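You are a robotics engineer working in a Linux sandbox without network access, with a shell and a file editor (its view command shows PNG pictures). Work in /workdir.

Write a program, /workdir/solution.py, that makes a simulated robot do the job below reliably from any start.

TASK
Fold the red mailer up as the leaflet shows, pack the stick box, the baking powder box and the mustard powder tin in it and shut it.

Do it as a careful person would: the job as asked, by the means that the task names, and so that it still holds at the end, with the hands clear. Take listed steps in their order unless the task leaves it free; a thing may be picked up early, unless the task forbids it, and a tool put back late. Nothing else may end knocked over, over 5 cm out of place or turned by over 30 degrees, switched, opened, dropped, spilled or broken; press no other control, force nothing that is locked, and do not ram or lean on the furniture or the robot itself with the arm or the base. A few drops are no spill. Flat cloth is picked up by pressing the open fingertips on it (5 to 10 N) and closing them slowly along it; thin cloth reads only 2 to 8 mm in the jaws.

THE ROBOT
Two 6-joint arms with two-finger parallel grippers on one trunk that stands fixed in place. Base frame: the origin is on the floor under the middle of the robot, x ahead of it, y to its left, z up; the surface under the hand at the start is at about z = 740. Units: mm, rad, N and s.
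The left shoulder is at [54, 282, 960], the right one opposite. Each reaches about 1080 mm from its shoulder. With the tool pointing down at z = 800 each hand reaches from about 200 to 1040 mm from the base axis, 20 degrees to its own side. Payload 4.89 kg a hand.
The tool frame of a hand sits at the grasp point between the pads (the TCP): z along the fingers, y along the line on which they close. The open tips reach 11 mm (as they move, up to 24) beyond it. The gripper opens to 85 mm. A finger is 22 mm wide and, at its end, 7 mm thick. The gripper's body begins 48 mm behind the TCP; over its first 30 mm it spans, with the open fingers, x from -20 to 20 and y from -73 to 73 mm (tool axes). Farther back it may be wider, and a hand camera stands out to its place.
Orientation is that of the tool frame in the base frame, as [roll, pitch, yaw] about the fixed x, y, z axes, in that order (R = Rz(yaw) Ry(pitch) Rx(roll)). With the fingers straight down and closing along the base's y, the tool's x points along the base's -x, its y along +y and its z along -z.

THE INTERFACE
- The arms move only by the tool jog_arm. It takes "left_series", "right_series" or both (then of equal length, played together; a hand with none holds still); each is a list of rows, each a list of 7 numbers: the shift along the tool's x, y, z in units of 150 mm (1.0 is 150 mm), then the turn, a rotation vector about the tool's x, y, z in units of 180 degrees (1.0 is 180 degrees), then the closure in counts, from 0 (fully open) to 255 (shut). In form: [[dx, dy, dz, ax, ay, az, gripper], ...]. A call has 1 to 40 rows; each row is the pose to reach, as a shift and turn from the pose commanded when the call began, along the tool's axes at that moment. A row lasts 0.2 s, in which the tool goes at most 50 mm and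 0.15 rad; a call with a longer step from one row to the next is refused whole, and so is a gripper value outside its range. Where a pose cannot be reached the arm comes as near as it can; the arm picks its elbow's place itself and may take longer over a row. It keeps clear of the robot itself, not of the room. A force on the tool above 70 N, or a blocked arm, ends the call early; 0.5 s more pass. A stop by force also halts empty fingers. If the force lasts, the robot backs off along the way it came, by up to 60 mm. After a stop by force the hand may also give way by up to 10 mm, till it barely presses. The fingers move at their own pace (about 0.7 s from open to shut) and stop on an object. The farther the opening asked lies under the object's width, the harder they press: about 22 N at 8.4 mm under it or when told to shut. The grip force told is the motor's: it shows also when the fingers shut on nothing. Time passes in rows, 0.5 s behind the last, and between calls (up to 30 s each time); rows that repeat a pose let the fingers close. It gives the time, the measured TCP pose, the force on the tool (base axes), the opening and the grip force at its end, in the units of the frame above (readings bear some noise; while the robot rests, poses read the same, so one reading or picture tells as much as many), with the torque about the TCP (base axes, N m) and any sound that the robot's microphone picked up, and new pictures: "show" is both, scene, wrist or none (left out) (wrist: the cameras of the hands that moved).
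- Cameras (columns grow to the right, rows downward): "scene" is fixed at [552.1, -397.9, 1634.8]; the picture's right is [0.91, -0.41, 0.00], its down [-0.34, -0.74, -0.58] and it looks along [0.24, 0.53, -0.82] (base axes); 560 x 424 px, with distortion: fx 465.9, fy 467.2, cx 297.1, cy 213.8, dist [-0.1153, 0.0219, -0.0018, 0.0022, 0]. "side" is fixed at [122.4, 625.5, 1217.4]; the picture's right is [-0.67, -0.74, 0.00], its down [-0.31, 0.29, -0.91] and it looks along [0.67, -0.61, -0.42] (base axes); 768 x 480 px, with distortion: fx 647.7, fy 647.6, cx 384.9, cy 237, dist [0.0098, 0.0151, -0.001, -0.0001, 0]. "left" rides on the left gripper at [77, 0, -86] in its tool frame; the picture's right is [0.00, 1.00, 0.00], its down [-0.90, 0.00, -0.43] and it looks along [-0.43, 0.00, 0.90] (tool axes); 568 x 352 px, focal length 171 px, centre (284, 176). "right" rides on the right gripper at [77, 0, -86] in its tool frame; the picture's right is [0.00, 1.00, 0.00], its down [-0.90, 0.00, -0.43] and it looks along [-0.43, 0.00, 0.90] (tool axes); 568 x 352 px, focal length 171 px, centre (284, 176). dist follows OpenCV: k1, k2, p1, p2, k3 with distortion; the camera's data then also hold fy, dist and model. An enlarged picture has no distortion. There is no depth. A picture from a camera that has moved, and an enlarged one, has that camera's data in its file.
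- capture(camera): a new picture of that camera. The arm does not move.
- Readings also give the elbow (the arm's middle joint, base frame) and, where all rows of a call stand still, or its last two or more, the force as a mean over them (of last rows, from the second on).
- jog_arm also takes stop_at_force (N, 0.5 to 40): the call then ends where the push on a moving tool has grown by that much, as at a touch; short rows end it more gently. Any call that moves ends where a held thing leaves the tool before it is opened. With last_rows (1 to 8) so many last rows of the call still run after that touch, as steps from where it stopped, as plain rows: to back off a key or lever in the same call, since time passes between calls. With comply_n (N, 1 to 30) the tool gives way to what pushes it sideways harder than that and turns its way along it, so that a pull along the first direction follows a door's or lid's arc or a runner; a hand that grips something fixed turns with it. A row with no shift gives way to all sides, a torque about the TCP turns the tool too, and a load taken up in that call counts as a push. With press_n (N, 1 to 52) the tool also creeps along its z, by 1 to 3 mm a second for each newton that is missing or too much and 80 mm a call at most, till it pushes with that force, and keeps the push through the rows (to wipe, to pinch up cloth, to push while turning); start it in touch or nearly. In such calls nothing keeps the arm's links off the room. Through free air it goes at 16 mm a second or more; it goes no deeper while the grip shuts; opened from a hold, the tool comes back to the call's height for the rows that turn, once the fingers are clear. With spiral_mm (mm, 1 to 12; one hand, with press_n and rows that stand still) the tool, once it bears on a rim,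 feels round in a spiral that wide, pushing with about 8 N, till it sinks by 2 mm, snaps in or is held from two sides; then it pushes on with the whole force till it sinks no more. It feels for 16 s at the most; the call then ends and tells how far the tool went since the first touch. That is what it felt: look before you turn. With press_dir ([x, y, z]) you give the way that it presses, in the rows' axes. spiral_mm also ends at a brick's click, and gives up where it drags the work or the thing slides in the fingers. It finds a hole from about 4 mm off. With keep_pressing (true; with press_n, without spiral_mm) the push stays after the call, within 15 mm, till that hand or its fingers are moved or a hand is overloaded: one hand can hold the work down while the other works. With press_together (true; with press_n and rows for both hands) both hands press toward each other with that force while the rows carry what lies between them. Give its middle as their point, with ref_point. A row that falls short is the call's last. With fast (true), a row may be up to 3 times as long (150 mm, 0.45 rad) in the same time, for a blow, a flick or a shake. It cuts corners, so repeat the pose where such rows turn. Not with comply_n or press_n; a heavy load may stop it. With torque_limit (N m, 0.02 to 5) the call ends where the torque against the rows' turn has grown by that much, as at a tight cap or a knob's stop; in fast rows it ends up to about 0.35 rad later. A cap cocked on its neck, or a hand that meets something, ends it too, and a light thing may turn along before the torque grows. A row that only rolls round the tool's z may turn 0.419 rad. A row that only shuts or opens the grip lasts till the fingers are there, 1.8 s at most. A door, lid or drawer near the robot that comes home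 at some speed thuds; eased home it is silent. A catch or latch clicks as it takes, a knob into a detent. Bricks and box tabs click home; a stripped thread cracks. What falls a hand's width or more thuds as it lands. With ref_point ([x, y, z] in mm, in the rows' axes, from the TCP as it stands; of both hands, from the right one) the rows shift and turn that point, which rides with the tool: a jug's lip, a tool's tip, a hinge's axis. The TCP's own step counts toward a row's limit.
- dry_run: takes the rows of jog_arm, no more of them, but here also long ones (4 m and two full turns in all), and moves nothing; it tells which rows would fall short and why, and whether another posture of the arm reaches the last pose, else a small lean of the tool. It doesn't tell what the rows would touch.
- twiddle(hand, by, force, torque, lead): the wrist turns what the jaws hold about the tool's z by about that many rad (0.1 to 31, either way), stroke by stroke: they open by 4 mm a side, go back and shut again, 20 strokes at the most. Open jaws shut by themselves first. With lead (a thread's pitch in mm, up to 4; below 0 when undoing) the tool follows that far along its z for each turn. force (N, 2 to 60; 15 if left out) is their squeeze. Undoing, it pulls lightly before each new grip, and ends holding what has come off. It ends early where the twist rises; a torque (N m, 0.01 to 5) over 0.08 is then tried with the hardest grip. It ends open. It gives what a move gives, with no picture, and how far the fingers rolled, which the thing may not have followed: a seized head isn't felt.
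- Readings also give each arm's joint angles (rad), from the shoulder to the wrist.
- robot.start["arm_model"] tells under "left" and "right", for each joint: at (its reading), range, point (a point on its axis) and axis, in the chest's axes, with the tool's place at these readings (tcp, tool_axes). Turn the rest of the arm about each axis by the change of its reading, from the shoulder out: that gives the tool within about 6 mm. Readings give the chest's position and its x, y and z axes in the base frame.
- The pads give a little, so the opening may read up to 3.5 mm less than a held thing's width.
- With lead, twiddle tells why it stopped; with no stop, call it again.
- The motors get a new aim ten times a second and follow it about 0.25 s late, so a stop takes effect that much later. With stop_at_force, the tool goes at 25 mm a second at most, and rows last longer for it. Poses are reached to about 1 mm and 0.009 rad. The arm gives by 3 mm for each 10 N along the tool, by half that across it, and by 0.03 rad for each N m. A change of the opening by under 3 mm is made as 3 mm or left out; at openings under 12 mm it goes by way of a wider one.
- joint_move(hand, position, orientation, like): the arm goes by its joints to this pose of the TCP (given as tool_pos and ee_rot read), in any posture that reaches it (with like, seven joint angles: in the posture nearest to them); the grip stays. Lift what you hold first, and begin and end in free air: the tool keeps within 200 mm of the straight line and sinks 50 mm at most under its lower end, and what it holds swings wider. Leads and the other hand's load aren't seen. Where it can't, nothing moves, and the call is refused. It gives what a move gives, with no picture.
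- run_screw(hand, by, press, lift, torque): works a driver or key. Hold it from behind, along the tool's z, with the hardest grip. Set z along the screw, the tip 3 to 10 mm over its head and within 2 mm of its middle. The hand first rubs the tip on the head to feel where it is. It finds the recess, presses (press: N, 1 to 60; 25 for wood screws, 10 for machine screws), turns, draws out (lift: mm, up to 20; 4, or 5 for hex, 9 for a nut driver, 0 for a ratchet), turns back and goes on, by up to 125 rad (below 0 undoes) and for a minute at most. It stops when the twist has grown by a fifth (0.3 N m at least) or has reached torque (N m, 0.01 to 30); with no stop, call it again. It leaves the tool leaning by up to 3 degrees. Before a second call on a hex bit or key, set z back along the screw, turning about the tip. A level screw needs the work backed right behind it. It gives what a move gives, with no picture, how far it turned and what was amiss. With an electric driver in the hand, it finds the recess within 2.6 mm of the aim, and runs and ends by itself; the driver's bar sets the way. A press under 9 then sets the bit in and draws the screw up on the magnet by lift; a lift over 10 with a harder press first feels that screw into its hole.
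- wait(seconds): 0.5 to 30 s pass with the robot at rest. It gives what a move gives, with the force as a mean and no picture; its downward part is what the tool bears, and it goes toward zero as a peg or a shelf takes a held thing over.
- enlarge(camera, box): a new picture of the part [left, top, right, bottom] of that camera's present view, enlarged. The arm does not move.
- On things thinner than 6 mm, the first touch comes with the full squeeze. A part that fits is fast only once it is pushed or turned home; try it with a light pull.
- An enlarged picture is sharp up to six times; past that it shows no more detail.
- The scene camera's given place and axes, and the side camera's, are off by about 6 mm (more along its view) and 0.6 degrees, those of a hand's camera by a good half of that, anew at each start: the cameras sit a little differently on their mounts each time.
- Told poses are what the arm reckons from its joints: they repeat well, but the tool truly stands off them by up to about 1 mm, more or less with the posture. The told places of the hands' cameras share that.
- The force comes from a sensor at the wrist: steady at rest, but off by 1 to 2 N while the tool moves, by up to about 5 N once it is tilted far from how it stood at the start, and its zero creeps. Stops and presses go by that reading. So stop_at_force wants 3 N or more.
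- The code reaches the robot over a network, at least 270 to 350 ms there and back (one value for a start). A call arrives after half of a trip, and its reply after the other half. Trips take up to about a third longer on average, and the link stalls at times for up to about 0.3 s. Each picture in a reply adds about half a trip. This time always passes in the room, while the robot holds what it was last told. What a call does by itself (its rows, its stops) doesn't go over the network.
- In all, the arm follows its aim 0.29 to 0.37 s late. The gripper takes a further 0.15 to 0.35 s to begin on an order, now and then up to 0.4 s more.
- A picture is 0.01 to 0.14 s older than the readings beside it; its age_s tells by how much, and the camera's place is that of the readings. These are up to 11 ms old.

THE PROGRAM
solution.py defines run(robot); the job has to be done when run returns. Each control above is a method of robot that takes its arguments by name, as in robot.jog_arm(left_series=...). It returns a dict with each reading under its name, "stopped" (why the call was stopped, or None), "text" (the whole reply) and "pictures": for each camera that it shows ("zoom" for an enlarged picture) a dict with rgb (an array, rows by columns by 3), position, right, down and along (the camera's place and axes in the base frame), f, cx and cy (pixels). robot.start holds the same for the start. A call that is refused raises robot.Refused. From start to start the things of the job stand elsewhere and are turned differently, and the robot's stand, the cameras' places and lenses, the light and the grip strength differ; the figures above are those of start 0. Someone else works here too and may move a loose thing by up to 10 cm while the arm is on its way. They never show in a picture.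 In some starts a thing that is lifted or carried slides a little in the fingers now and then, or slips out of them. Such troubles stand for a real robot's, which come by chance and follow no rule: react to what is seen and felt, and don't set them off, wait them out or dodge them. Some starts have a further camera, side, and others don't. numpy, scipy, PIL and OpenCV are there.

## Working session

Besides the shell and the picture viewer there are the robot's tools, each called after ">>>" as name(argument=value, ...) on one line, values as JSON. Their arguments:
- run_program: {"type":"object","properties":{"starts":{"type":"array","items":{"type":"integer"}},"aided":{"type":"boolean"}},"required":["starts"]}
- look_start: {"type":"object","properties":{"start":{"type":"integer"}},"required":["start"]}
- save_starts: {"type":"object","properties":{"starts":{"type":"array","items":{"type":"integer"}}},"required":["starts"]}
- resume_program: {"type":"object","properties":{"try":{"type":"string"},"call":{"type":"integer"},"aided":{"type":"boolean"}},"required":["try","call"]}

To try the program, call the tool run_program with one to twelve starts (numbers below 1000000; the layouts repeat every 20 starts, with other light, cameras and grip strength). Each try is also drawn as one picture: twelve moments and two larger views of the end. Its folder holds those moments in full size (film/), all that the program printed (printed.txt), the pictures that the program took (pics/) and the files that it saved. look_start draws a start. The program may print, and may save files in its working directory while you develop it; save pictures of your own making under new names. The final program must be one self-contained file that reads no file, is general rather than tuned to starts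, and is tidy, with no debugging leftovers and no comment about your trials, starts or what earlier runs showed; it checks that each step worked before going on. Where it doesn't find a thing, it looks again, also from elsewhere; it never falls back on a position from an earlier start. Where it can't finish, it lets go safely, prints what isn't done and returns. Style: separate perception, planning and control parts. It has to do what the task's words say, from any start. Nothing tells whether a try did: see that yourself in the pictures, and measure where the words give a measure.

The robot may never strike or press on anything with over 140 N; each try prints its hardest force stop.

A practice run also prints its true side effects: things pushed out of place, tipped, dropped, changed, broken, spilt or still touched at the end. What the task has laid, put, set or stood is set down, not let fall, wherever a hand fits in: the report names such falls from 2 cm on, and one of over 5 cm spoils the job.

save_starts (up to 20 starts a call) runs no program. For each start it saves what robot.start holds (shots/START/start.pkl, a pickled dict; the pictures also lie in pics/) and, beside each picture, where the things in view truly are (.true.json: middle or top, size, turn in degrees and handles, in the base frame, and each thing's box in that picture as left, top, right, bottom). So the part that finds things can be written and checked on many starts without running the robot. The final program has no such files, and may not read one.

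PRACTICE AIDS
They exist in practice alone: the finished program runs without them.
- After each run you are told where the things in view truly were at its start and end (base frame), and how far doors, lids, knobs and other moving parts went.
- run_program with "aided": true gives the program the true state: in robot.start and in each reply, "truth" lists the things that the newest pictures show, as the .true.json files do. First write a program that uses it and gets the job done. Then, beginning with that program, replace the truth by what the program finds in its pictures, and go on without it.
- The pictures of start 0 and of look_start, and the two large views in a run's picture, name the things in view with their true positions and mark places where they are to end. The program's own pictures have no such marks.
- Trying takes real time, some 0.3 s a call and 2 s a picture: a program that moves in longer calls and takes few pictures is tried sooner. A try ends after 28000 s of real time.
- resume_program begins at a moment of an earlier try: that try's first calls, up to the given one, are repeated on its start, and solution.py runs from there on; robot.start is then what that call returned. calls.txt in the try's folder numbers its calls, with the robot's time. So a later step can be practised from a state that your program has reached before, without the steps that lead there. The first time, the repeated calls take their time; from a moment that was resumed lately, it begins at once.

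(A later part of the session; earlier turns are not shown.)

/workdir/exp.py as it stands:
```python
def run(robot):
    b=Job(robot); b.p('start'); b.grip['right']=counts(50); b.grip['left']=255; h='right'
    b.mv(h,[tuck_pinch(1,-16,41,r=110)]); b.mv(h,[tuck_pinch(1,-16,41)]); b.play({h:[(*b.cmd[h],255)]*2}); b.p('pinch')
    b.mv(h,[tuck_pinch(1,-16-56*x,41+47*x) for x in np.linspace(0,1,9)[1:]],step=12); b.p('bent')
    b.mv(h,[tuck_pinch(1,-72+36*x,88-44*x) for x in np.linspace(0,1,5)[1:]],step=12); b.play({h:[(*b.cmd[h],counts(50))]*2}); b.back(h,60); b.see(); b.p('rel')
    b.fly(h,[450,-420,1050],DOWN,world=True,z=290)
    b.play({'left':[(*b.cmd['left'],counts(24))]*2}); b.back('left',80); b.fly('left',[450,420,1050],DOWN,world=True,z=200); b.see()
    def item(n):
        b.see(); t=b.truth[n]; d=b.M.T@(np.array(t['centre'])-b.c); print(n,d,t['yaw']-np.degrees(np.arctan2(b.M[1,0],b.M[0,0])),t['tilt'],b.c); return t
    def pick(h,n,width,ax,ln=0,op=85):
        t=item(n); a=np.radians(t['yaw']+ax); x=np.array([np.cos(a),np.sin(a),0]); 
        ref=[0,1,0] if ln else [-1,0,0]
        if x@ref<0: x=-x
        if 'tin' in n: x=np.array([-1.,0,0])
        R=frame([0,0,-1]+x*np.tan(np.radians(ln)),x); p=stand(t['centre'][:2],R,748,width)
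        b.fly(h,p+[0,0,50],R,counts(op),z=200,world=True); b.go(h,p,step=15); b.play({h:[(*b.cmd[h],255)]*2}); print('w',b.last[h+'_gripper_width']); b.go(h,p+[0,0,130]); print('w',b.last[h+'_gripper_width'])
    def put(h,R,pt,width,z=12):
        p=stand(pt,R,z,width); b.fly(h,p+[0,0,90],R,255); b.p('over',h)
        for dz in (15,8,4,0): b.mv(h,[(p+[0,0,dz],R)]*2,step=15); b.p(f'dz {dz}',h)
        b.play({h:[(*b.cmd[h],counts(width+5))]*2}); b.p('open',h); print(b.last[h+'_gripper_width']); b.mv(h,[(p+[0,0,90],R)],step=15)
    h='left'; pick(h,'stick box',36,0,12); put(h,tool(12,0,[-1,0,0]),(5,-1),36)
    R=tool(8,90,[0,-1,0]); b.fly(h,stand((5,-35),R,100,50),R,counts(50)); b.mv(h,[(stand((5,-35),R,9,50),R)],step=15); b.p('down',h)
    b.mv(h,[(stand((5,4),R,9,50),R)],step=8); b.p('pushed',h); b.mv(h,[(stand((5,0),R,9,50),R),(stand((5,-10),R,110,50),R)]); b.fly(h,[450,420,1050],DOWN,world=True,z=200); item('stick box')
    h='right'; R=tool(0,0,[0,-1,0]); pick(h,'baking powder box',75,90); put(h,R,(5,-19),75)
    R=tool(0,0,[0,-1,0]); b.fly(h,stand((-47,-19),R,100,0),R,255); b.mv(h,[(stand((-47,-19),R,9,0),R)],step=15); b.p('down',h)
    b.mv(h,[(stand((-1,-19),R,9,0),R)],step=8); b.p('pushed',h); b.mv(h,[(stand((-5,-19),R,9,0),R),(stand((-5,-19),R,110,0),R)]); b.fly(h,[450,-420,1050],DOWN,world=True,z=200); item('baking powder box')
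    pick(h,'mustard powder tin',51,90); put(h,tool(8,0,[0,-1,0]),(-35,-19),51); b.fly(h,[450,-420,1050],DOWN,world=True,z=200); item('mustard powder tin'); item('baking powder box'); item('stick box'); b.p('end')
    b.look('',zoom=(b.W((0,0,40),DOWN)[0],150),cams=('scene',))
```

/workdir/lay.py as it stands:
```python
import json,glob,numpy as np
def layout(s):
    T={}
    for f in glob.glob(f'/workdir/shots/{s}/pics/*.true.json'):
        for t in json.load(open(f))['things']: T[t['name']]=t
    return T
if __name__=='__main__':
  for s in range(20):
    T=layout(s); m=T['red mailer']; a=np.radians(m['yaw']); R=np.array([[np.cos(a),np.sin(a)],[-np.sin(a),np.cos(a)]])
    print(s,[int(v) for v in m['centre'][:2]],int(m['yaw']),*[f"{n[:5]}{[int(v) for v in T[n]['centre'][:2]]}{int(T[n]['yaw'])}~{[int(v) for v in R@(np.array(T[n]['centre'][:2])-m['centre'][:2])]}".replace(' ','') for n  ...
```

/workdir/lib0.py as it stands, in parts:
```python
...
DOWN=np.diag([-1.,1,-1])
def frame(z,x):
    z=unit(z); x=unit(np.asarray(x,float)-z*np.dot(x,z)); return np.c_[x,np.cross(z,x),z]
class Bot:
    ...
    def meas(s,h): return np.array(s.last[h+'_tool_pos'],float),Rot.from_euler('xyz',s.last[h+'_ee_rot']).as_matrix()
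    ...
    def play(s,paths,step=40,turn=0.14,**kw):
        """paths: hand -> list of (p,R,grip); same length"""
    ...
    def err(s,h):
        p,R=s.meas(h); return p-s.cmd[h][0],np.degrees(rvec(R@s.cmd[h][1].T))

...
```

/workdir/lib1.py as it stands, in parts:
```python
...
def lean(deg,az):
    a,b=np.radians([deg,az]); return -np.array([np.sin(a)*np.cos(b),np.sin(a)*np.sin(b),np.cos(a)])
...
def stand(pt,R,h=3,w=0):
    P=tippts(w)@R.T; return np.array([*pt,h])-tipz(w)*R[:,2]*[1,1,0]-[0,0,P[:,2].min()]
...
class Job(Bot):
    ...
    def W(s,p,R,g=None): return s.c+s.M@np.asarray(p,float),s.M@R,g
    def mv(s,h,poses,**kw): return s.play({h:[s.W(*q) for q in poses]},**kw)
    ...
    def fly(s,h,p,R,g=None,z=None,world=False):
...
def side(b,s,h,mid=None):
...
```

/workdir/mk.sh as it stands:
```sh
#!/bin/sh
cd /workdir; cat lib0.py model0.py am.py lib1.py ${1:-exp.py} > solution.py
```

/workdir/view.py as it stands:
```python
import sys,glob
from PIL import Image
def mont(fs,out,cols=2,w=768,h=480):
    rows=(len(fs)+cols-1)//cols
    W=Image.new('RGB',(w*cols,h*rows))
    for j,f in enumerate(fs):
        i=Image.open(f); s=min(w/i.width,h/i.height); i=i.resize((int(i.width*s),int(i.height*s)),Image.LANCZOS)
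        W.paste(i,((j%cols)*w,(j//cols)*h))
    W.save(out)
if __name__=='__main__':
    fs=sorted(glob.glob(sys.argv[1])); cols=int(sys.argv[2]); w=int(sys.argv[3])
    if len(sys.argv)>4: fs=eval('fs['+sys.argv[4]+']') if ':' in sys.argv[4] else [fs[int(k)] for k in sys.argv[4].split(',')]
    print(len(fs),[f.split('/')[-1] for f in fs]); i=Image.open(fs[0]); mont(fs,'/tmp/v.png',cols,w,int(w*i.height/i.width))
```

>>> resume_program(try="037_start3", call=294, aided=true)

```text
start 3: the program crashed; ended at 768 s after 50 calls; force stops 0; side effects: gift box on the floor; gift powder on the floor; gift powder was dropped, not set down; picture: runs/043_start3/film.png
truly, at the start (base frame, mm): red mailer middle [589.0, -41.0, 741.0], turned -79.0 degrees; stick box middle [727.0, 240.0, 749.0], turned 179.0 degrees; red mailer inside top [593.0, -40.0, 743.0], turned -79.0 degrees; baking powder box middle [676.0, -363.0, 749.0], turned -67.0 degrees; mustard powder tin middle [510.0, -275.0, 749.0], turned 58.0 degrees; red mailer right inner wall middle [627.0, -243.0, 741.0], turned to 0.0 degrees (shut 90.0, open 0.0); red mailer left inner wall middle [550.0, 160.0, 741.0], turned to 0.0 degrees (shut 90.0, open 0.0); red mailer right front ear middle [524.0, -176.0, 741.0], turned to -0.0 degrees (shut 90.0, open 0.0); red mailer left back ear middle [653.0, 94.0, 741.0], turned to 0.0 degrees (shut 90.0, open 0.0); red mailer right wall top middle [621.0, -207.0, 741.0], turned to 0.0 degrees (shut 90.0, open 0.0); red mailer left wall top middle [557.0, 125.0, 741.0], turned to 0.0 degrees (shut 90.0, open 0.0); red mailer left lid wing middle [743.0, 102.0, 741.0], turned to 0.0 degrees (shut 90.0, open 0.0); red mailer left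 outer wall middle [564.0, 89.0, 741.0], turned to -0.0 degrees (shut 90.0, open 0.0); red mailer right outer wall middle [614.0, -171.0, 741.0], turned to -0.0 degrees (shut 90.0, open 0.0); red mailer left front ear middle [479.0, 60.0, 741.0], turned to -0.0 degrees (shut 90.0, open 0.0); red mailer right back ear middle [698.0, -142.0, 741.0], turned to 0.0 degrees (shut 90.0, open 0.0)
truly, at the end (base frame, mm): red mailer middle [390.0, -88.0, 81.0], turned -87.0 degrees; stick box middle [646.0, -1.0, 749.0], turned 94.0 degrees; red mailer inside top [387.0, -88.0, 84.0], turned -87.0 degrees; baking powder box middle [569.0, -56.0, 9.0], turned -82.0 degrees; mustard powder tin middle [510.0, -275.0, 749.0], turned 58.0 degrees
truly, parts that move: red mailer right inner wall turns from 90 (shut) to 0 (open) degrees: 0 at the start, 0 to 90.5 on the way, 90.5 at the end; red mailer left inner wall turns from 90 (shut) to 0 (open) degrees: 0 at the start, 0 to 91.1 on the way, 91.1 at the end; red mailer right front ear turns from 90 (shut) to 0 (open) degrees: -0 at the start, -0 to -0 on the way, -0 at the end; red mailer left back ear turns from 90 (shut) to 0 (open) degrees: 0 at the start, 0 to 0 on the way, 0 at the end; red mailer right wall top turns from 90 (shut) to 0 (open) degrees: 0 at the start, 0 to 88.9 on the way, 88.8 at the end; red mailer left wall top turns from 90 (shut) to 0 (open) degrees: 0 at the start, 0 to 89.7 on the way, 88.3 at the end; red mailer left lid wing turns from 90 (shut) to 0 (open) degrees: 0 at the start, 0 to 97 on the way, 97 at the end; red mailer left outer wall turns from 90 (shut) to 0 (open) degrees: -0 at the start, -0 to 89.8 on the way, 89.6 at the end
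start F [ 0.5  0.4 -0.5] ([612.0, 3.0, 742.0], -86.0, 0) back=89 fearL=90 front=90 innerL=91 innerR=90 lid=-16 outerL=90 topL=90 tuck=41 wingL=91 wingR=91
pinch F [ 0.6  0.3 -0.3]  back=89 fearL=90 front=90 innerL=91 innerR=90 lid=-15 outerL=90 topL=90 tuck=41 wingL=91 wingR=91
bent F [1.7 2.8 4.1]  back=88 fearL=90 front=90 innerL=91 innerR=90 lid=-70 outerL=90 topL=90 tuck=88 wingL=91 wingR=91
rel F [0.5 0.2 0. ]  back=90 fearL=90 front=90 innerL=91 innerR=90 lid=-35 outerL=90 topL=90 tuck=44 wingL=91 wingR=91
stick box [-222.3  118.8    9. ] 266.0 0 [612.   3. 740.]
w 35.2
w 35.2
over F [-0.9  0.5 -0.6] ([496.0, -98.0, 741.0], -108.0, 0) back=91 fearL=90 front=90 innerL=91 lid=-23 outerL=90 topL=88 topR=89 tuck=48 wingL=97 wingR=90
dz 15 F [-0.1  0.8 -0.1] ([424.0, -87.0, 58.0], -88.0, 87) 
dz 8 F [-0.5 -0.2 -0.6] ([394.0, -88.0, 81.0], -88.0, 115) 
dz 4 F [ 0.1  0.5 -0.1]  
dz 0 F [-0.4  0.6 -0.5]  
open F [-0.1  0.7 -0.2]  
41.2
down F [ 0.2  0.1 -0.4]  
pushed F [ 0.2 -1.  -0.1]  
stick box [-78.2 254.9   9. ] 182.0 0 [394. -88. 740.]
baking powder box [284.7 272.2   9. ] 21.0 0 [394. -88. 740.]
w 75.2
w 75.2
over F [ 0.   1.  -0.1] ([393.0, -88.0, 81.0], -88.0, 115) 
dz 15 F [-0.4  0.6  0. ]  
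dz 8 F [-0.7  0.5  0.1]  
dz 4 F [-0.8  0.2  0.1]  
dz 0 F [-0.9  0.5  0.2]  
open F [-0.5  0.7  0.3] ([390.0, -88.0, 81.0], -88.0, 116) 
80.0
down F [-0.3  0.4  0.9]  
pushed F [-1.   0.5  0.5]  
Traceback (most recent call last):
  File "solution.py", line 336, in run
    b.mv(h,[(stand((-1,-19),R,9,0),R)],step=8); b.p('pushed',h); b.mv(h,[(stand((-5,-19),R,9,0),R),(stand((-5,-19),R,110,0),R)]); b.fly(h,[450,-420,1050],DOWN,world=True,z=200); item('baking powder box')
                                                                                                                                                                                  ~~~~^^^^^^^^^^^^^^^^^^^^^
  File "solution.py", line 319, in item
    b.see(); t=b.truth[n]; d=b.M.T@(np.array(t['centre'])-b.c); print(n,d,t['yaw']-np.degrees(np.arctan2(b.M[1,0],b.M[0,0])),t['tilt'],b.c); return t
               ~~~~~~~^^^
KeyError: 'baking powder box'
```

```bash
cd /workdir; python3 - <<'E'
s=open('exp.py').read()
s=s.replace("p=stand(pt,R,z,width); b.fly(h,p+[0,0,90],R,255);","p=stand(pt,R,z,width); b.fly(h,p+[-260 if h=='left' else 260,-70,90],R,255); b.mv(h,[(p+[0,-70,90],R),(p+[0,0,90],R)]);")
s=s.replace("b.mv(h,[(p+[0,0,90],R)],step=15)\n","b.mv(h,[(p+[0,0,90],R)],step=15); b.mv(h,[(p+[0,-80,90],R)])\n")
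s=s.replace("b.fly(h,[450,420,1050],DOWN,world=True,z=200); item","b.mv(h,[(np.array([0,-120,150.]),R)]); b.fly(h,[450,420,1050],DOWN,world=True,z=200); item")
s=s.replace("b.fly(h,[450,-420,1050],DOWN,world=True,z=200); item","b.mv(h,[(np.array([0,-120,150.]),R)]); b.fly(h,[450,-420,1050],DOWN,world=True,z=200); item")
open('exp.py','w').write(s)
E
./mk.sh
```

```text
(no output)
```

>>> resume_program(try="037_start3", call=294, aided=true)

```text
start 3: the program ran to its end; ended at 814 s after 76 calls; force stops 0; side effects: none; picture: runs/044_start3/film.png
truly, at the start (base frame, mm): red mailer middle [589.0, -41.0, 741.0], turned -79.0 degrees; stick box middle [727.0, 240.0, 749.0], turned 179.0 degrees; red mailer inside top [593.0, -40.0, 743.0], turned -79.0 degrees; baking powder box middle [676.0, -363.0, 749.0], turned -67.0 degrees; mustard powder tin middle [510.0, -275.0, 749.0], turned 58.0 degrees; red mailer right inner wall middle [627.0, -243.0, 741.0], turned to 0.0 degrees (shut 90.0, open 0.0); red mailer left inner wall middle [550.0, 160.0, 741.0], turned to 0.0 degrees (shut 90.0, open 0.0); red mailer right front ear middle [524.0, -176.0, 741.0], turned to -0.0 degrees (shut 90.0, open 0.0); red mailer left back ear middle [653.0, 94.0, 741.0], turned to 0.0 degrees (shut 90.0, open 0.0); red mailer right wall top middle [621.0, -207.0, 741.0], turned to 0.0 degrees (shut 90.0, open 0.0); red mailer left wall top middle [557.0, 125.0, 741.0], turned to 0.0 degrees (shut 90.0, open 0.0); red mailer left lid wing middle [743.0, 102.0, 741.0], turned to 0.0 degrees (shut 90.0, open 0.0); red mailer left outer wall middle [564.0, 89.0, 741.0], turned to -0.0 degrees (shut 90.0, open 0.0); red mailer right outer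 wall middle [614.0, -171.0, 741.0], turned to -0.0 degrees (shut 90.0, open 0.0); red mailer left front ear middle [479.0, 60.0, 741.0], turned to -0.0 degrees (shut 90.0, open 0.0); red mailer right back ear middle [698.0, -142.0, 741.0], turned to 0.0 degrees (shut 90.0, open 0.0)
truly, at the end (base frame, mm): red mailer middle [616.0, 3.0, 741.0], turned -86.0 degrees; stick box middle [647.0, -1.0, 752.0], turned 94.0 degrees; red mailer inside top [620.0, 3.0, 743.0], turned -86.0 degrees; baking powder box middle [600.0, -48.0, 752.0], turned -87.0 degrees; mustard powder tin middle [594.0, 38.0, 752.0], turned 61.0 degrees; red mailer left wall top middle [610.0, 98.0, 809.0], turned to 88.5 degrees (shut 90.0, open 0.0); red mailer left lid wing middle [678.0, 94.0, 868.0], turned to 90.6 degrees (shut 90.0, open 0.0); red mailer right wall top middle [622.0, -92.0, 809.0], turned to 88.9 degrees (shut 90.0, open 0.0); red mailer left front ear middle [579.0, 96.0, 774.0], turned to 89.5 degrees (shut 90.0, open 0.0)
truly, parts that move: red mailer right inner wall turns from 90 (shut) to 0 (open) degrees: 0 at the start, 0 to 90.5 on the way, 90.5 at the end; red mailer left inner wall turns from 90 (shut) to 0 (open) degrees: 0 at the start, 0 to 90.9 on the way, 90.9 at the end; red mailer right front ear turns from 90 (shut) to 0 (open) degrees: -0 at the start, -0 to -0 on the way, -0 at the end; red mailer left back ear turns from 90 (shut) to 0 (open) degrees: 0 at the start, 0 to 0 on the way, 0 at the end; red mailer right wall top turns from 90 (shut) to 0 (open) degrees: 0 at the start, 0 to 89 on the way, 88.9 at the end; red mailer left wall top turns from 90 (shut) to 0 (open) degrees: 0 at the start, 0 to 89.7 on the way, 88.5 at the end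; red mailer left lid wing turns from 90 (shut) to 0 (open) degrees: 0 at the start, 0 to 90.7 on the way, 90.6 at the end; red mailer left outer wall turns from 90 (shut) to 0 (open) degrees: -0 at the start, -0 to 89.8 on the way, 89.6 at the end
terR=90 topL=88 topR=89 wingR=91
pushed F [ 0.2 -1.2  1. ] ([616.0, 3.0, 741.0], -86.0, 0) back=90 fearL=90 front=90 innerL=91 innerR=90 lid=-34 outerL=90 outerR=90 topL=88 topR=89 wingR=90
stick box [ 6.2 30.6 12. ] 180.0 0 [616.   3. 740.]
baking powder box [369.3  34.3   9. ] 19.0 0 [616.   3. 740.]
w 75.2
w 75.2
over F [-0.8  0.4  0.2]  back=90 fearL=90 front=90 innerL=91 innerR=90 lid=-34 outerR=90 topL=88 topR=89 wingL=91 wingR=90
dz 15 F [-0.4  0.9  0.1]  back=90 fearL=90 front=90 innerL=91 innerR=90 lid=-34 outerL=90 outerR=90 topL=88 topR=89 wingR=90
dz 8 F [-0.5  0.9  0.2]  back=90 fearL=90 front=90 innerL=91 innerR=90 lid=-34 outerL=90 outerR=90 topL=88 topR=89 wingR=90
dz 4 F [-0.2  1.1  0. ]  back=90 fearL=90 front=90 innerL=91 innerR=90 lid=-34 outerL=90 outerR=90 topL=88 topR=89 wingR=90
dz 0 F [ 0.2 -0.3  7.5]  back=90 fearL=90 front=90 innerL=91 innerR=90 lid=-34 outerL=90 outerR=90 topL=88 topR=89 wingR=90
open F [-0.5  1.   0.6]  back=90 fearL=90 front=90 innerL=91 innerR=90 lid=-34 outerL=90 outerR=90 topL=88 topR=89 wingR=90
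80.0
down F [-0.2  0.7  0.4]  back=90 fearL=90 front=90 innerL=91 innerR=90 lid=-34 outerL=90 outerR=90 topL=88 topR=89 wingL=91
pushed F [-0.8  0.7  0.5]  back=90 fearL=90 front=90 innerL=91 innerR=90 lid=-34 outerL=90 outerR=90 topL=88 topR=89 wingL=91
baking powder box [ 49.8 -19.5  12. ] -1.0 0 [616.   3. 740.]
mustard powder tin [ 269.9 -125.1    9. ] 144.0 0 [616.   3. 740.]
w 50.4
w 50.0
over F [-0.8  0.8  0.4]  back=90 fearL=90 front=90 innerL=91 lid=-34 outerL=90 topL=88 topR=89 tuck=44 wingL=91 wingR=90
dz 15 F [-0.4  0.9  0.2]  back=90 fearL=90 front=90 innerL=91 innerR=90 lid=-34 outerL=90 outerR=90 topL=88 topR=89 wingL=91
dz 8 F [-0.6  0.5  0.4]  back=90 fearL=90 front=90 innerL=91 innerR=90 lid=-34 outerL=90 outerR=90 topL=88 topR=89 wingL=91
dz 4 F [-0.8  1.1  0.1]  back=90 fearL=90 front=90 innerL=91 innerR=90 lid=-34 outerL=90 outerR=90 topL=88 topR=89 wingL=91
dz 0 F [-0.5  0.8  0.2]  back=90 fearL=90 front=90 innerL=91 innerR=90 lid=-34 outerL=90 outerR=90 topL=88 topR=89 wingL=91
open F [-0.6  0.7  0.8]  back=90 fearL=90 front=90 innerL=91 innerR=90 lid=-34 outerL=90 outerR=90 topL=88 topR=89 wingL=91
56.0
mustard powder tin [-36.4 -19.5  12. ] 147.0 0 [616.   3. 740.]
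baking powder box [ 49.8 -19.5  12. ] -1.0 0 [616.   3. 740.]
stick box [ 6.2 30.6 12. ] 180.0 0 [616.   3. 740.]
end F [-0.7  1.1  0. ]  fearL=90 topL=88 topR=89 wingL=91
 [616.0, 3.0, 741.0] -86.0 0 LFE=90 LLW=91 LWT=88 RWT=89
```

```bash
cd /workdir; head -14 runs/044_start3/printed.txt; ls runs/044_start3/pics | tail -3; cp runs/044_start3/pics/$(ls runs/044_start3/pics | grep zoom.png | tail -1) /tmp/v.png
```

```text
start F [ 0.5  0.4 -0.5] ([612.0, 3.0, 742.0], -86.0, 0) back=89 fearL=90 front=90 innerL=91 innerR=90 lid=-16 outerL=90 topL=90 tuck=41 wingL=91 wingR=91
pinch F [ 0.9  0.3 -0.1]  back=89 fearL=90 front=90 innerL=91 innerR=90 lid=-15 outerL=90 topL=90 tuck=41 wingL=91 wingR=91
bent F [1.8 2.7 4.1]  back=88 fearL=90 front=90 innerL=91 innerR=90 lid=-69 outerL=90 topL=90 tuck=87 wingL=91 wingR=91
rel F [-0.2  0.4 -0.2]  back=90 fearL=90 front=90 innerL=91 innerR=90 lid=-35 outerL=90 topL=90 tuck=44 wingL=91 wingR=91
stick box [-222.3  118.8    9. ] 266.0 0 [612.   3. 740.]
w 35.2
w 35.2
over F [-0.5  0.3 -0.2] ([612.0, 3.0, 741.0], -86.0, 0) back=90 front=90 innerL=91 innerR=90 lid=-35 outerR=90 topL=88 topR=89 tuck=44 wingL=91 wingR=91
dz 15 F [ 0.   0.5 -0.6]  back=90 fearL=90 front=90 innerL=91 innerR=90 lid=-35 outerL=90 outerR=90 topL=88 topR=89 wingR=91
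dz 8 F [-0.1  0.  -0.3]  back=90 fearL=90 front=90 innerL=91 innerR=90 lid=-35 outerL=90 outerR=90 topL=88 topR=89 wingR=91
dz 4 F [-0.3  0.3 -0.8]  back=90 fearL=90 front=90 innerL=91 innerR=90 lid=-35 outerL=90 outerR=90 topL=88 topR=89 wingR=91
dz 0 F [-0.7  0.9  0.4]  back=90 fearL=90 front=90 innerL=91 innerR=90 lid=-35 outerL=90 outerR=90 topL=88 topR=89 wingR=91
open F [-0.4  0.8 -0.6] ([611.0, 3.0, 741.0], -86.0, 0) back=90 fearL=90 front=90 innerL=91 innerR=90 lid=-35 outerL=90 outerR=90 topL=88 topR=89 wingR=91
41.2
438_scene.png
439_zoom.json
439_zoom.png
```

View /tmp/v.png

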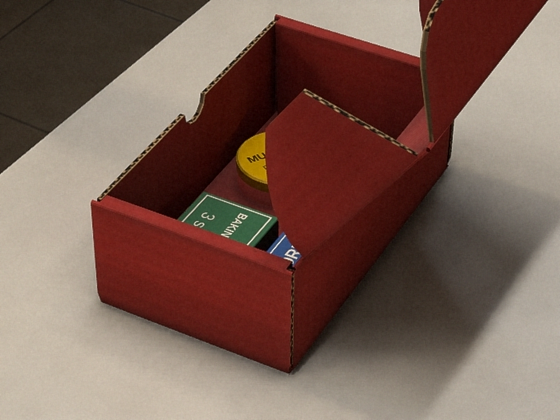

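```bash
cd /workdir
cat runs/044_start3/pics/439_zoom.json; echo; python3 - <<'E'
import pickle,numpy as np
from lay import layout
from scipy.spatial.transform import Rotation as Rot
np.set_printoptions(precision=2,suppress=True,linewidth=200)
for s in range(20):
    S=pickle.load(open(f'shots/{s}/start.pkl','rb')); T=layout(s)
    o=[]
    for h in ('left','right'):
        P=S['pictures'][h]; R=Rot.from_euler('xyz',S[h+'_ee_rot']).as_matrix()
        o.append(f"{P['rgb'].shape[:2]} f{P['f']:.0f} {R.T@(np.array(P['position'])-S[h+'_tool_pos'])} {R.T@P['along']} {P.get('dist','')}")
    print(s,T['red mailer']['size'],T['red mailer']['foot_top_z'],T['stick box']['size'],o[0],S['left_tool_pos'],S['right_tool_pos'], o[1][:16])
print(S.keys()); print(S['pictures']['left'].keys(), S['chest position'])
E
```

```text
{"position": [1016.7, -652.8, 1392.7], "right": [0.8393, 0.5436, 0.0], "down": [0.3403, -0.5255, -0.7798], "along": [-0.4239, 0.6545, -0.626], "f": 1807.5, "cx": 244.6, "cy": 216.6, "age_s": 0.117}
0 [196.0, 113.0, 3.0] [740.0, 743.0] [120.0, 36.0, 18.0] (352, 568) f171 [ 77.    -0.32 -86.1 ] [-0.43 -0.    0.9 ]  [559.8, 265.6, 1072.0] [531.6, -271.3, 994.8] (352, 568) f171 
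1 [196.0, 113.0, 3.0] [740.0, 743.0] [120.0, 36.0, 18.0] (352, 568) f171 [ 77.03   0.3  -85.55] [-0.43 -0.    0.9 ]  [630.9, 278.4, 1075.1] [648.6, -234.2, 1022.1] (352, 568) f171 
2 [196.0, 113.0, 3.0] [740.0, 743.0] [120.0, 36.0, 18.0] (352, 568) f171 [ 76.9   -0.39 -85.9 ] [-0.43  0.    0.9 ]  [623.5, 187.5, 1033.4] [666.1, -348.1, 1062.6] (352, 568) f171 
3 [196.0, 113.0, 3.0] [740.0, 743.0] [120.0, 36.0, 18.0] (352, 568) f171 [ 76.5   -0.51 -85.8 ] [-0.43  0.    0.9 ]  [654.4, 239.9, 1025.9] [506.5, -352.5, 1003.0] (352, 568) f171 
4 [196.0, 113.0, 3.0] [740.0, 743.0] [120.0, 36.0, 18.0] (352, 568) f171 [ 76.6    0.48 -86.1 ] [-0.43 -0.    0.9 ]  [542.7, 140.3, 981.1] [681.4, -358.7, 989.6] (352, 568) f171 
5 [196.0, 113.0, 3.0] [740.0, 743.0] [120.0, 36.0, 18.0] (352, 568) f171 [ 76.4    0.61 -86.  ] [-0.43 -0.    0.9 ]  [560.5, 7.0, 1064.0] [460.6, -432.9, 1076.4] (352, 568) f171 
6 [196.0, 113.0, 3.0] [740.0, 743.0] [120.0, 36.0, 18.0] (352, 568) f171 [ 76.63   0.4  -86.05] [-0.43  0.    0.9 ]  [597.3, 186.2, 1006.4] [682.4, -357.2, 985.8] (352, 568) f171 
7 [196.0, 113.0, 3.0] [740.0, 743.0] [120.0, 36.0, 18.0] (352, 568) f171 [ 77.47   0.08 -86.05] [-0.43 -0.    0.9 ]  [630.7, 203.2, 990.9] [675.1, -442.0, 1030.6] (352, 568) f171 
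8 [196.0, 113.0, 3.0] [740.0, 743.0] [120.0, 36.0, 18.0] (352, 568) f171 [ 77.    -0.42 -86.  ] [-0.43 -0.    0.9 ]  [595.0, 135.9, 1029.0] [583.4, -432.9, 987.7] (352, 568) f171 
9 [196.0, 113.0, 3.0] [740.0, 743.0] [120.0, 36.0, 18.0] (352, 568) f171 [ 77.    -0.68 -86.1 ] [-0.43  0.    0.9 ]  [550.0, 107.9, 990.8] [494.1, -365.0, 972.8] (352, 568) f171 
10 [196.0, 113.0, 3.0] [740.0, 743.0] [120.0, 36.0, 18.0] (352, 568) f171 [ 77.1    0.29 -86.1 ] [-0.43 -0.    0.9 ]  [629.2, 67.2, 1013.9] [623.0, -437.4, 1038.8] (352, 568) f171 
11 [196.0, 113.0, 3.0] [740.0, 743.0] [120.0, 36.0, 18.0] (352, 568) f171 [ 76.9    0.63 -86.2 ] [-0.43 -0.    0.9 ]  [536.9, 161.1, 1080.6] [580.2, -355.8, 1057.8] (352, 568) f171 
12 [196.0, 113.0, 3.0] [740.0, 743.0] [120.0, 36.0, 18.0] (352, 568) f171 [ 76.6    0.78 -86.1 ] [-0.43 -0.    0.9 ]  [648.6, 286.1, 1053.5] [614.3, -286.5, 1015.8] (352, 568) f171 
13 [196.0, 113.0, 3.0] [740.0, 743.0] [120.0, 36.0, 18.0] (352, 568) f171 [ 76.9   0.6 -86.1] [-0.43 -0.    0.9 ]  [516.3, 356.4, 983.6] [544.9, -132.9, 1016.0] (352, 568) f171 
14 [196.0, 113.0, 3.0] [740.0, 743.0] [120.0, 36.0, 18.0] (352, 568) f171 [ 76.3    0.37 -86.2 ] [-0.43  0.    0.9 ]  [682.0, 252.7, 1024.1] [493.3, -338.0, 1019.2] (352, 568) f171 
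15 [196.0, 113.0, 3.0] [740.0, 743.0] [120.0, 36.0, 18.0] (352, 568) f171 [ 76.3  -0.  -85.9] [-0.43 -0.    0.9 ]  [732.6, 341.7, 992.2] [568.9, -333.8, 1029.3] (352, 568) f171 
16 [196.0, 113.0, 3.0] [740.0, 743.0] [120.0, 36.0, 18.0] (352, 568) f171 [ 77.4    0.02 -86.  ] [-0.43 -0.    0.9 ]  [534.3, 270.9, 1029.8] [652.2, -320.9, 1060.9] (352, 568) f171 
17 [196.0, 113.0, 3.0] [740.0, 743.0] [120.0, 36.0, 18.0] (352, 568) f171 [ 76.4    0.72 -86.  ] [-0.43 -0.    0.9 ]  [600.7, 158.9, 982.7] [564.6, -340.0, 1024.6] (352, 568) f171 
18 [196.0, 113.0, 3.0] [740.0, 743.0] [120.0, 36.0, 18.0] (352, 568) f171 [ 76.84  -0.53 -85.93] [-0.43  0.    0.9 ]  [539.7, 150.1, 996.0] [544.2, -379.7, 1004.6] (352, 568) f171 
19 [196.0, 113.0, 3.0] [740.0, 743.0] [120.0, 36.0, 18.0] (352, 568) f171 [ 76.3   0.  -86. ] [-0.43 -0.    0.9 ]  [618.0, 197.7, 1058.4] [558.2, -405.2, 1011.5] (352, 568) f171 
dict_keys(['stopped', 'text', 'clock', 'left_tool_pos', 'left_ee_rot', 'left_wrist_force', 'left_wrist_torque', 'left_gripper_width', 'left_gripper_force', 'left_joint angles', 'left_elbow', 'right_tool_pos', 'right_ee_rot', 'right_wrist_force', 'right_wrist_torque', 'right_gripper_width', 'right_gripper_force', 'right_joint angles', 'right_elbow', 'chest position', 'chest axes', 'pictures', 'arm_model'])
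dict_keys(['position', 'right', 'down', 'along', 'f', 'cx', 'cy', 'age_s', 'rgb']) [0.1, -0.0, 960.0]
```

```bash
cd /workdir; python3 view.py 'shots/1[0-5]/pics/*left.png' 3 568
```

```text
6 ['000_left.png', '000_left.png', '000_left.png', '000_left.png', '000_left.png', '000_left.png']
```

View /tmp/v.png

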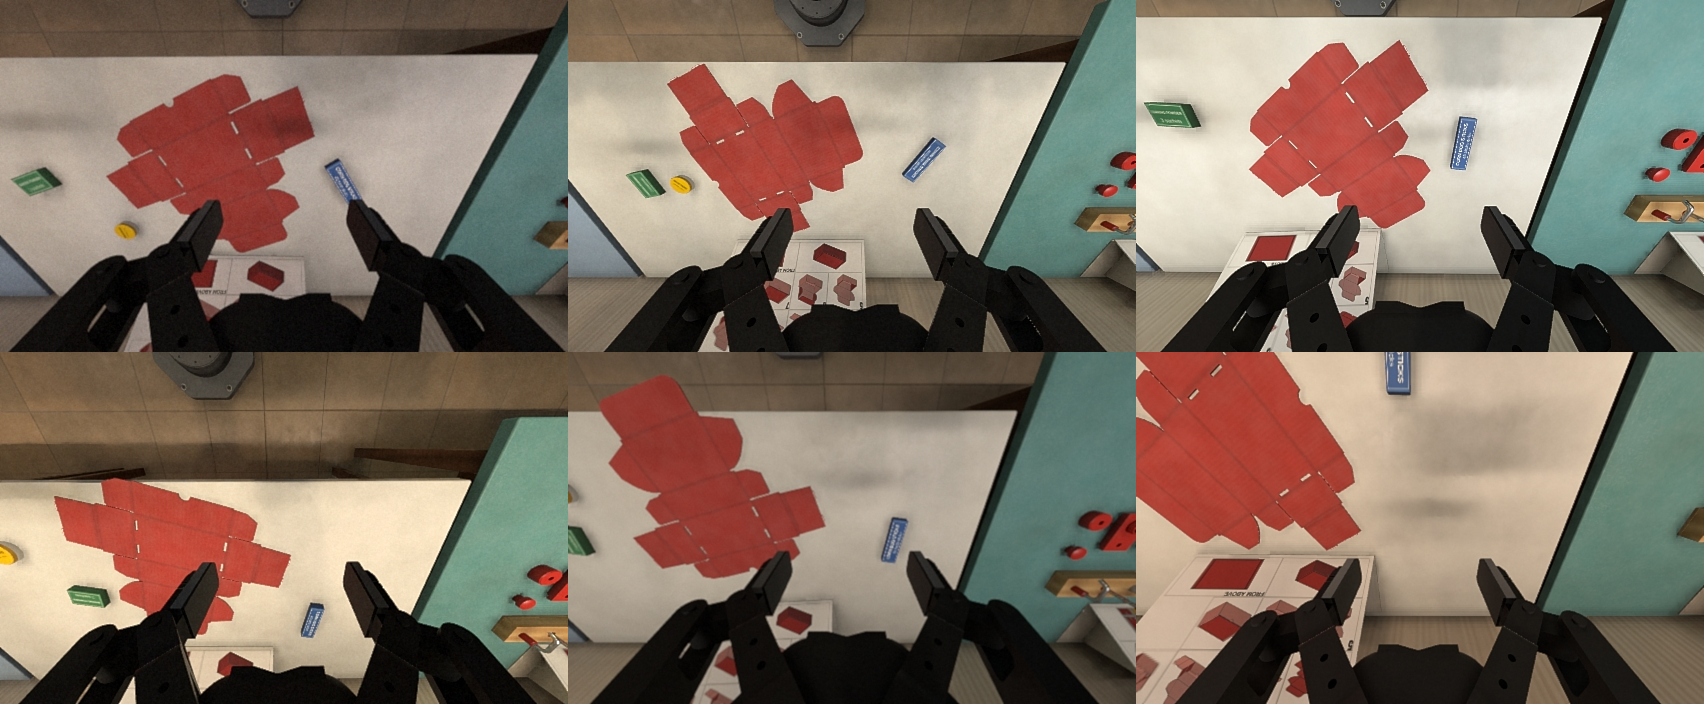

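```bash
mkdir -p /workdir/src && cd /workdir && cat > src/a_geometry.py <<'E'
"""Fold the red mailer, pack the three things into it and shut it.

Parts: geometry, models (mailer, things, arms), perception, planning, control, and the job itself.
Lengths are in mm and forces in N; hinge and lean angles are in degrees.
"""
from collections import namedtuple
from itertools import product

import cv2
import numpy as np
from scipy.spatial.transform import Rotation

# ======================================================================================
# Geometry
# ======================================================================================

Pose = namedtuple("Pose", "p R width", defaults=[None])  # TCP, tool axes, opening (None: as it is)
EX, EY, EZ = np.eye(3)
FRONT = -EY


def vec(*values):
    return np.array(values, float)


def unit(v):
    return np.asarray(v, float) / np.linalg.norm(v)


def rot(vector):
    return Rotation.from_rotvec(vector).as_matrix()


def rotvec(R):
    return Rotation.from_matrix(R).as_rotvec()


def wrap(angle):
    return (angle + np.pi) % (2 * np.pi) - np.pi


def heading(degrees):
    return vec(np.cos(np.radians(degrees)), np.sin(np.radians(degrees)), 0)


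def axes(z, x):
    """Tool axes with the fingers along z and the camera as nearly towards x as can be."""
    z = unit(z)
    x = unit(x - z * np.dot(x, z))
    return np.c_[x, np.cross(z, x), z]


def leaning(lean, towards, camera):
    """Tool axes for fingers that point down while the wrist leans towards a heading."""
    return axes(-np.sin(np.radians(lean)) * heading(towards) - np.cos(np.radians(lean)) * EZ, camera)


def shifted(pose, by, width=None):
    return Pose(pose.p + by, pose.R, pose.width if width is None else width)


def withdrawn(pose, by, width=None):
    return shifted(pose, -by * pose.R[:, 2], width)


def mirrored(pose, side):
    """A pose planned for the mailer's right side (+1), as it is needed on the given side."""
    flip = vec(side, 1, 1)
    return Pose(pose.p * flip, flip[:, None] * pose.R * vec(1, side, 1), pose.width)


def stages(keys, parts):
    """Rows that lead through the given key rows, each leg cut into so many parts."""
    keys = np.array(keys, float)
    return [a + (b - a) * k / parts for a, b in zip(keys, keys[1:]) for k in range(1, parts + 1)]


class Frame:
    """An upright frame on the table."""

    def __init__(self, origin, yaw):
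        self.origin, self.yaw = np.array(origin, float), float(wrap(yaw))
        self.R = rot(EZ * yaw)

    def point(self, p):
        return self.origin + np.asarray(p, float) @ self.R.T

    def local(self, p):
        return (np.asarray(p, float) - self.origin) @ self.R

    def pose(self, pose):
        return Pose(self.point(pose.p), self.R @ pose.R, pose.width)

    def local_pose(self, pose):
        return Pose(self.local(pose.p), self.R.T @ pose.R, pose.width)


E
cat > exp.py <<'E'
import pickle
def run(robot):
    b=Job(robot); D=[]
    def shot(h,box,tag):
        r=robot.enlarge(camera=h,box=box) if box else robot.capture(camera=h); P=list(r['pictures'].values())[0]
        D.append(dict(P,hand=h,tag=tag,tool=b.meas(h),keys=list(r)))
    for x in (520,760):
        b.play({'left':[([x,260,1180],DOWN)],'right':[([x,-260,1180],DOWN)]},step=48); print(b.err('left'),b.err('right'))
        for h in ('left','right'): shot(h,None,'survey')
    def view(h,pt,tilt,az,x,dist,box,tag):
        d=lean(tilt,az); R=frame(d,x); a=np.radians(35); R=R@rot([0,a*.5,0])
        C=b.W(pt,R)[0]-dist*d; b.fly(h,C-R@[77,0,-86],R,world=True); e=b.err(h); print(h,tag,e[0],e[1]*17.45); shot(h,box,tag)
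    for h,s in (('right',-1),('left',1)):
        o='left' if h=='right' else 'right'; b.fly(o,[450,-s*520,1150],DOWN,world=True)
        for tilt,az,x in ((0,0,[-1,0,0]),(35,90*s,[-1,0,0]),(0,0,[0,s,0]),(30,180,[0,s,0]),(0,0,[0,-s,0]),(30,180,[0,-s,0]),(25,-90*s,[-1,0,0])):
            view(h,(0,70,0),tilt,az,x,380,[114,40,454,250],'cal')
        if h=='right' and abs(b.c[1]+41)<3:
            for X in (-130,0,130):
                for Y in (-60,70,220): view(h,(X,Y,0),0,0,[-1,0,0],220,[189,65,379,183],'near')
    pickle.dump((D,b.c,b.M),open('data.pkl','wb'))
E
./mk.sh
```

```text
(no output)
```

>>> run_program(starts=[3,14], aided=true)

```text
start 3: the program crashed; ended at 40 s after 23 calls; force stops 0; side effects: none; picture: runs/045_start3/film.png
truly, at the start (base frame, mm): red mailer middle [589.0, -41.0, 741.0], turned -79.0 degrees; stick box middle [727.0, 240.0, 749.0], turned 179.0 degrees; red mailer inside top [593.0, -40.0, 743.0], turned -79.0 degrees; baking powder box middle [676.0, -363.0, 749.0], turned -67.0 degrees; mustard powder tin middle [510.0, -275.0, 749.0], turned 58.0 degrees; red mailer right inner wall middle [627.0, -243.0, 741.0], turned to 0.0 degrees (shut 90.0, open 0.0); red mailer left inner wall middle [550.0, 160.0, 741.0], turned to 0.0 degrees (shut 90.0, open 0.0); red mailer right front ear middle [524.0, -176.0, 741.0], turned to -0.0 degrees (shut 90.0, open 0.0); red mailer left back ear middle [653.0, 94.0, 741.0], turned to 0.0 degrees (shut 90.0, open 0.0); red mailer right wall top middle [621.0, -207.0, 741.0], turned to 0.0 degrees (shut 90.0, open 0.0); red mailer left wall top middle [557.0, 125.0, 741.0], turned to 0.0 degrees (shut 90.0, open 0.0); red mailer left lid wing middle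 [743.0, 102.0, 741.0], turned to 0.0 degrees (shut 90.0, open 0.0); red mailer left outer wall middle [564.0, 89.0, 741.0], turned to -0.0 degrees (shut 90.0, open 0.0); red mailer right outer wall middle [614.0, -171.0, 741.0], turned to -0.0 degrees (shut 90.0, open 0.0); red mailer left front ear middle [479.0, 60.0, 741.0], turned to -0.0 degrees (shut 90.0, open 0.0); red mailer right back ear middle [698.0, -142.0, 741.0], turned to 0.0 degrees (shut 90.0, open 0.0)
truly, at the end (base frame, mm): red mailer middle [589.0, -41.0, 741.0], turned -79.0 degrees; stick box middle [727.0, 240.0, 749.0], turned 179.0 degrees; red mailer inside top [593.0, -40.0, 743.0], turned -79.0 degrees; baking powder box middle [676.0, -363.0, 749.0], turned -67.0 degrees; mustard powder tin middle [510.0, -275.0, 749.0], turned 58.0 degrees; red mailer back wall middle [677.0, -24.0, 741.0], turned to -0.0 degrees (shut 90.0, open 0.0); red mailer front wall middle [501.0, -58.0, 741.0], turned to 0.0 degrees (shut 90.0, open 0.0); red mailer left outer wall middle [564.0, 89.0, 741.0], turned to -0.0 degrees (shut 90.0, open 0.0); red mailer left back ear middle [653.0, 94.0, 741.0], turned to 0.0 degrees (shut 90.0, open 0.0); red mailer left front ear middle [479.0, 60.0, 741.0], turned to -0.0 degrees (shut 90.0, open 0.0); red mailer left wall top middle [557.0, 125.0, 741.0], turned to 0.0 degrees (shut 90.0, open 0.0); red mailer right outer wall middle [614.0, -171.0, 741.0], turned to -0.0 degrees (shut 90.0, open 0.0); red mailer right back ear middle [698.0, -142.0, 741.0], turned to 0.0 degrees (shut 90.0, open 0.0); red mailer lid middle [764.0, -7.0, 741.0], turned to -0.0 degrees (shut 90.0, open 0.0); red mailer right front ear middle [524.0, -176.0, 741.0], turned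 to -0.0 degrees (shut 90.0, open 0.0); red mailer left inner wall middle [550.0, 160.0, 741.0], turned to 0.0 degrees (shut 90.0, open 0.0)
truly, parts that move: red mailer right inner wall turns from 90 (shut) to 0 (open) degrees: 0 at the start, 0 to 0 on the way, 0 at the end; red mailer left inner wall turns from 90 (shut) to 0 (open) degrees: 0 at the start, 0 to 0 on the way, 0 at the end; red mailer right front ear turns from 90 (shut) to 0 (open) degrees: -0 at the start, -0 to -0 on the way, -0 at the end; red mailer left back ear turns from 90 (shut) to 0 (open) degrees: 0 at the start, 0 to 0 on the way, 0 at the end; red mailer right wall top turns from 90 (shut) to 0 (open) degrees: 0 at the start, 0 to 0 on the way, 0 at the end; red mailer left wall top turns from 90 (shut) to 0 (open) degrees: 0 at the start, 0 to 0 on the way, 0 at the end; red mailer left lid wing turns from 90 (shut) to 0 (open) degrees: 0 at the start, 0 to 0 on the way, 0 at the end; red mailer left outer wall turns from 90 (shut) to 0 (open) degrees: -0 at the start, -0 to -0 on the way, -0 at the end
(array([ 0.3, -0.1, -0.4]), array([-0.1, -0.2,  0.1])) (array([-0.7, -0.2, -0.3]), array([-0.1, -0.1,  0. ]))
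(array([-0.4, -0.4, -0.5]), array([0. , 0. , 0.1])) (array([-0.5, -0.5, -0.3]), array([-0., -0.,  0.]))
right cal [ 0.   0.1 -0. ] [ 1.5 -1.4 -2.1]
right cal [-0.4 -0.3  0.8] [ 0.8 -2.8  0.6]
right cal [0.2 0.1 0.5] [-1.6  1.5  1.3]
right cal [ 0.1 -0.3  0.6] [-0.6 -0.1  3.2]
right cal [ 0.7 -0.2 -0. ] [-1.4 -0.4  3.1]
right cal [ 0.3  0.2 -0. ] [ 1.1  2.9 -3.4]
  IK right 810.3607157685915 [ 0.5  2.   0.  -1.2  1.9  0.8]
  SHORT ['right hand out of reach, approached as far as the arm can: row 13 (row 13: joint 3 at its end (1 is at the shoulder); short by 6.0 mm and 0.07 rad)']
Traceback (most recent call last):
  File "solution.py", line 326, in run
    view(h,(0,70,0),tilt,az,x,380,[114,40,454,250],'cal')
    ~~~~^^^^^^^^^^^^^^^^^^^^^^^^^^^^^^^^^^^^^^^^^^^^^^^^^
  File "solution.py", line 322, in view
    C=b.W(pt,R)[0]-dist*d; b.fly(h,C-R@[77,0,-86],R,world=True); e=b.err(h); print(h,tag,e[0],e[1]*17.45); shot(h,box,tag)
                           ~~~~~^^^^^^^^^^^^^^^^^^^^^^^^^^^^^^^
  File "solution.py", line 174, in fly
    r=s.play({h:path},step=48)
  File "solution.py", line 48, in play
    r=s.note(s.r.jog_arm(**a,**kw))
             ~~~~~~~~~~~^^^^^^^^^^
Refused: row 1 steps farther than a row can; nothing moved

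start 14: the program crashed; ended at 42 s after 23 calls; force stops 0; side effects: none; picture: runs/045_start14/film.png
truly, at the start (base frame, mm): red mailer middle [797.0, -51.0, 741.0], turned 106.0 degrees; stick box middle [818.0, 357.0, 749.0], turned 171.0 degrees; red mailer inside top [794.0, -52.0, 743.0], turned 106.0 degrees; baking powder box middle [817.0, -434.0, 749.0], turned 171.0 degrees; mustard powder tin middle [697.0, -380.0, 749.0], turned 0.0 degrees; red mailer right inner wall middle [742.0, 146.0, 741.0], turned to 0.0 degrees (shut 90.0, open 0.0); red mailer right wall top middle [752.0, 112.0, 741.0], turned to 0.0 degrees (shut 90.0, open 0.0); red mailer right outer wall middle [762.0, 76.0, 741.0], turned to -0.0 degrees (shut 90.0, open 0.0); red mailer left lid wing middle [656.0, -207.0, 741.0], turned to 0.0 degrees (shut 90.0, open 0.0); red mailer right back ear middle [680.0, 41.0, 741.0], turned to 0.0 degrees (shut 90.0, open 0.0); red mailer tuck flap middle [544.0, -122.0, 741.0], turned to -0.0 degrees (shut 90.0, open 0.0); red mailer right front ear middle [850.0, 88.0, 741.0], turned to -0.0 degrees (shut 90.0, open 0.0); red mailer right lid wing middle [595.0, 8.0, 741.0], turned to 0.0 degrees (shut 90.0, open 0.0); red mailer lid middle [626.0, -99.0, 741.0], turned to -0.0 degrees (shut 90.0, open 0.0); red mailer left back ear middle [745.0, -191.0, 741.0], turned to 0.0 degrees (shut 90.0, open 0.0); red mailer back wall middle [711.0, -75.0, 741.0], turned to -0.0 degrees (shut 90.0, open 0.0)
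truly, at the end (base frame, mm): red mailer middle [797.0, -51.0, 741.0], turned 106.0 degrees; stick box middle [818.0, 357.0, 749.0], turned 171.0 degrees; red mailer inside top [794.0, -52.0, 743.0], turned 106.0 degrees; baking powder box middle [817.0, -434.0, 749.0], turned 171.0 degrees; mustard powder tin middle [697.0, -380.0, 749.0], turned 0.0 degrees; red mailer lid middle [626.0, -99.0, 741.0], turned to -0.0 degrees (shut 90.0, open 0.0); red mailer back wall middle [711.0, -75.0, 741.0], turned to -0.0 degrees (shut 90.0, open 0.0); red mailer right lid wing middle [595.0, 8.0, 741.0], turned to 0.0 degrees (shut 90.0, open 0.0); red mailer right back ear middle [680.0, 41.0, 741.0], turned to 0.0 degrees (shut 90.0, open 0.0); red mailer tuck flap middle [544.0, -122.0, 741.0], turned to -0.0 degrees (shut 90.0, open 0.0); red mailer left lid wing middle [656.0, -207.0, 741.0], turned to 0.0 degrees (shut 90.0, open 0.0); red mailer left back ear middle [745.0, -191.0, 741.0], turned to 0.0 degrees (shut 90.0, open 0.0); red mailer right outer wall middle [762.0, 76.0, 741.0], turned to -0.0 degrees (shut 90.0, open 0.0); red mailer right wall top middle [752.0, 112.0, 741.0], turned to 0.0 degrees (shut 90.0, open 0.0); red mailer left outer wall middle [833.0, -178.0, 741.0], turned to -0.0 degrees (shut 90.0, open 0.0); red mailer right inner wall middle [742.0, 146.0, 741.0], turned to 0.0 degrees (shut 90.0, open 0.0)
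truly, parts that move: red mailer right inner wall turns from 90 (shut) to 0 (open) degrees: 0 at the start, 0 to 0 on the way, 0 at the end; red mailer right wall top turns from 90 (shut) to 0 (open) degrees: 0 at the start, 0 to 0 on the way, 0 at the end; red mailer right outer wall turns from 90 (shut) to 0 (open) degrees: -0 at the start, -0 to -0 on the way, -0 at the end; red mailer left lid wing turns from 90 (shut) to 0 (open) degrees: 0 at the start, 0 to 0 on the way, 0 at the end; red mailer right back ear turns from 90 (shut) to 0 (open) degrees: 0 at the start, 0 to 0 on the way, 0 at the end; red mailer tuck flap turns from 90 (shut) to 0 (open) degrees: -0 at the start, -0 to -0 on the way, -0 at the end; red mailer right front ear turns from 90 (shut) to 0 (open) degrees: -0 at the start, -0 to -0 on the way, -0 at the end; red mailer right lid wing turns from 90 (shut) to 0 (open) degrees: 0 at the start, 0 to 0 on the way, 0 at the end
(array([-0.1,  0. , -0.6]), array([ 0. , -0.1,  0. ])) (array([-0.8,  0.4, -0.1]), array([-0.1, -0. ,  0. ]))
(array([ 0. , -0.2, -0.3]), array([0. , 0.1, 0. ])) (array([-0.3,  0. , -0.3]), array([-0.1,  0.1,  0. ]))
  IK right 52.2640360959696 [0.3 1.2 0.  0.8 1.5 0.2]
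  SHORT ['right hand out of reach, approached as far as the arm can: row 7 (row 7: joint 3 at its end (1 is at the shoulder); short by 26.0 mm and 0.052 rad)']
right cal [0. 0. 0.] [0. 0. 0.]
right cal [-0.1  0.2  0.6] [ 0.9  2.3 -1.6]
right cal [-0.2  0.2  1.4] [3.4 1.5 1.3]
right cal [-0.2  0.2  0.8] [ 4.4 -0.9  1.2]
right cal [-0.   0.3  0.6] [-1.4  4.4 -0.4]
right cal [-0.7 -0.1  1.5] [ 0.8  4.8 -3.9]
  IK right 819.9532389805693 [ 0.5  2.   0.  -1.2  1.9  0.8]
  SHORT ['right hand out of reach, approached as far as the arm can: row 12 (row 12: joint 3 at its end (1 is at the shoulder); short by 6.0 mm and 0.087 rad)']
Traceback (most recent call last):
  File "solution.py", line 326, in run
    view(h,(0,70,0),tilt,az,x,380,[114,40,454,250],'cal')
    ~~~~^^^^^^^^^^^^^^^^^^^^^^^^^^^^^^^^^^^^^^^^^^^^^^^^^
  File "solution.py", line 322, in view
    C=b.W(pt,R)[0]-dist*d; b.fly(h,C-R@[77,0,-86],R,world=True); e=b.err(h); print(h,tag,e[0],e[1]*17.45); shot(h,box,tag)
                           ~~~~~^^^^^^^^^^^^^^^^^^^^^^^^^^^^^^^
  File "solution.py", line 174, in fly
    r=s.play({h:path},step=48)
  File "solution.py", line 48, in play
    r=s.note(s.r.jog_arm(**a,**kw))
             ~~~~~~~~~~~^^^^^^^^^^
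Refused: row 1 steps farther than a row can; nothing moved
```

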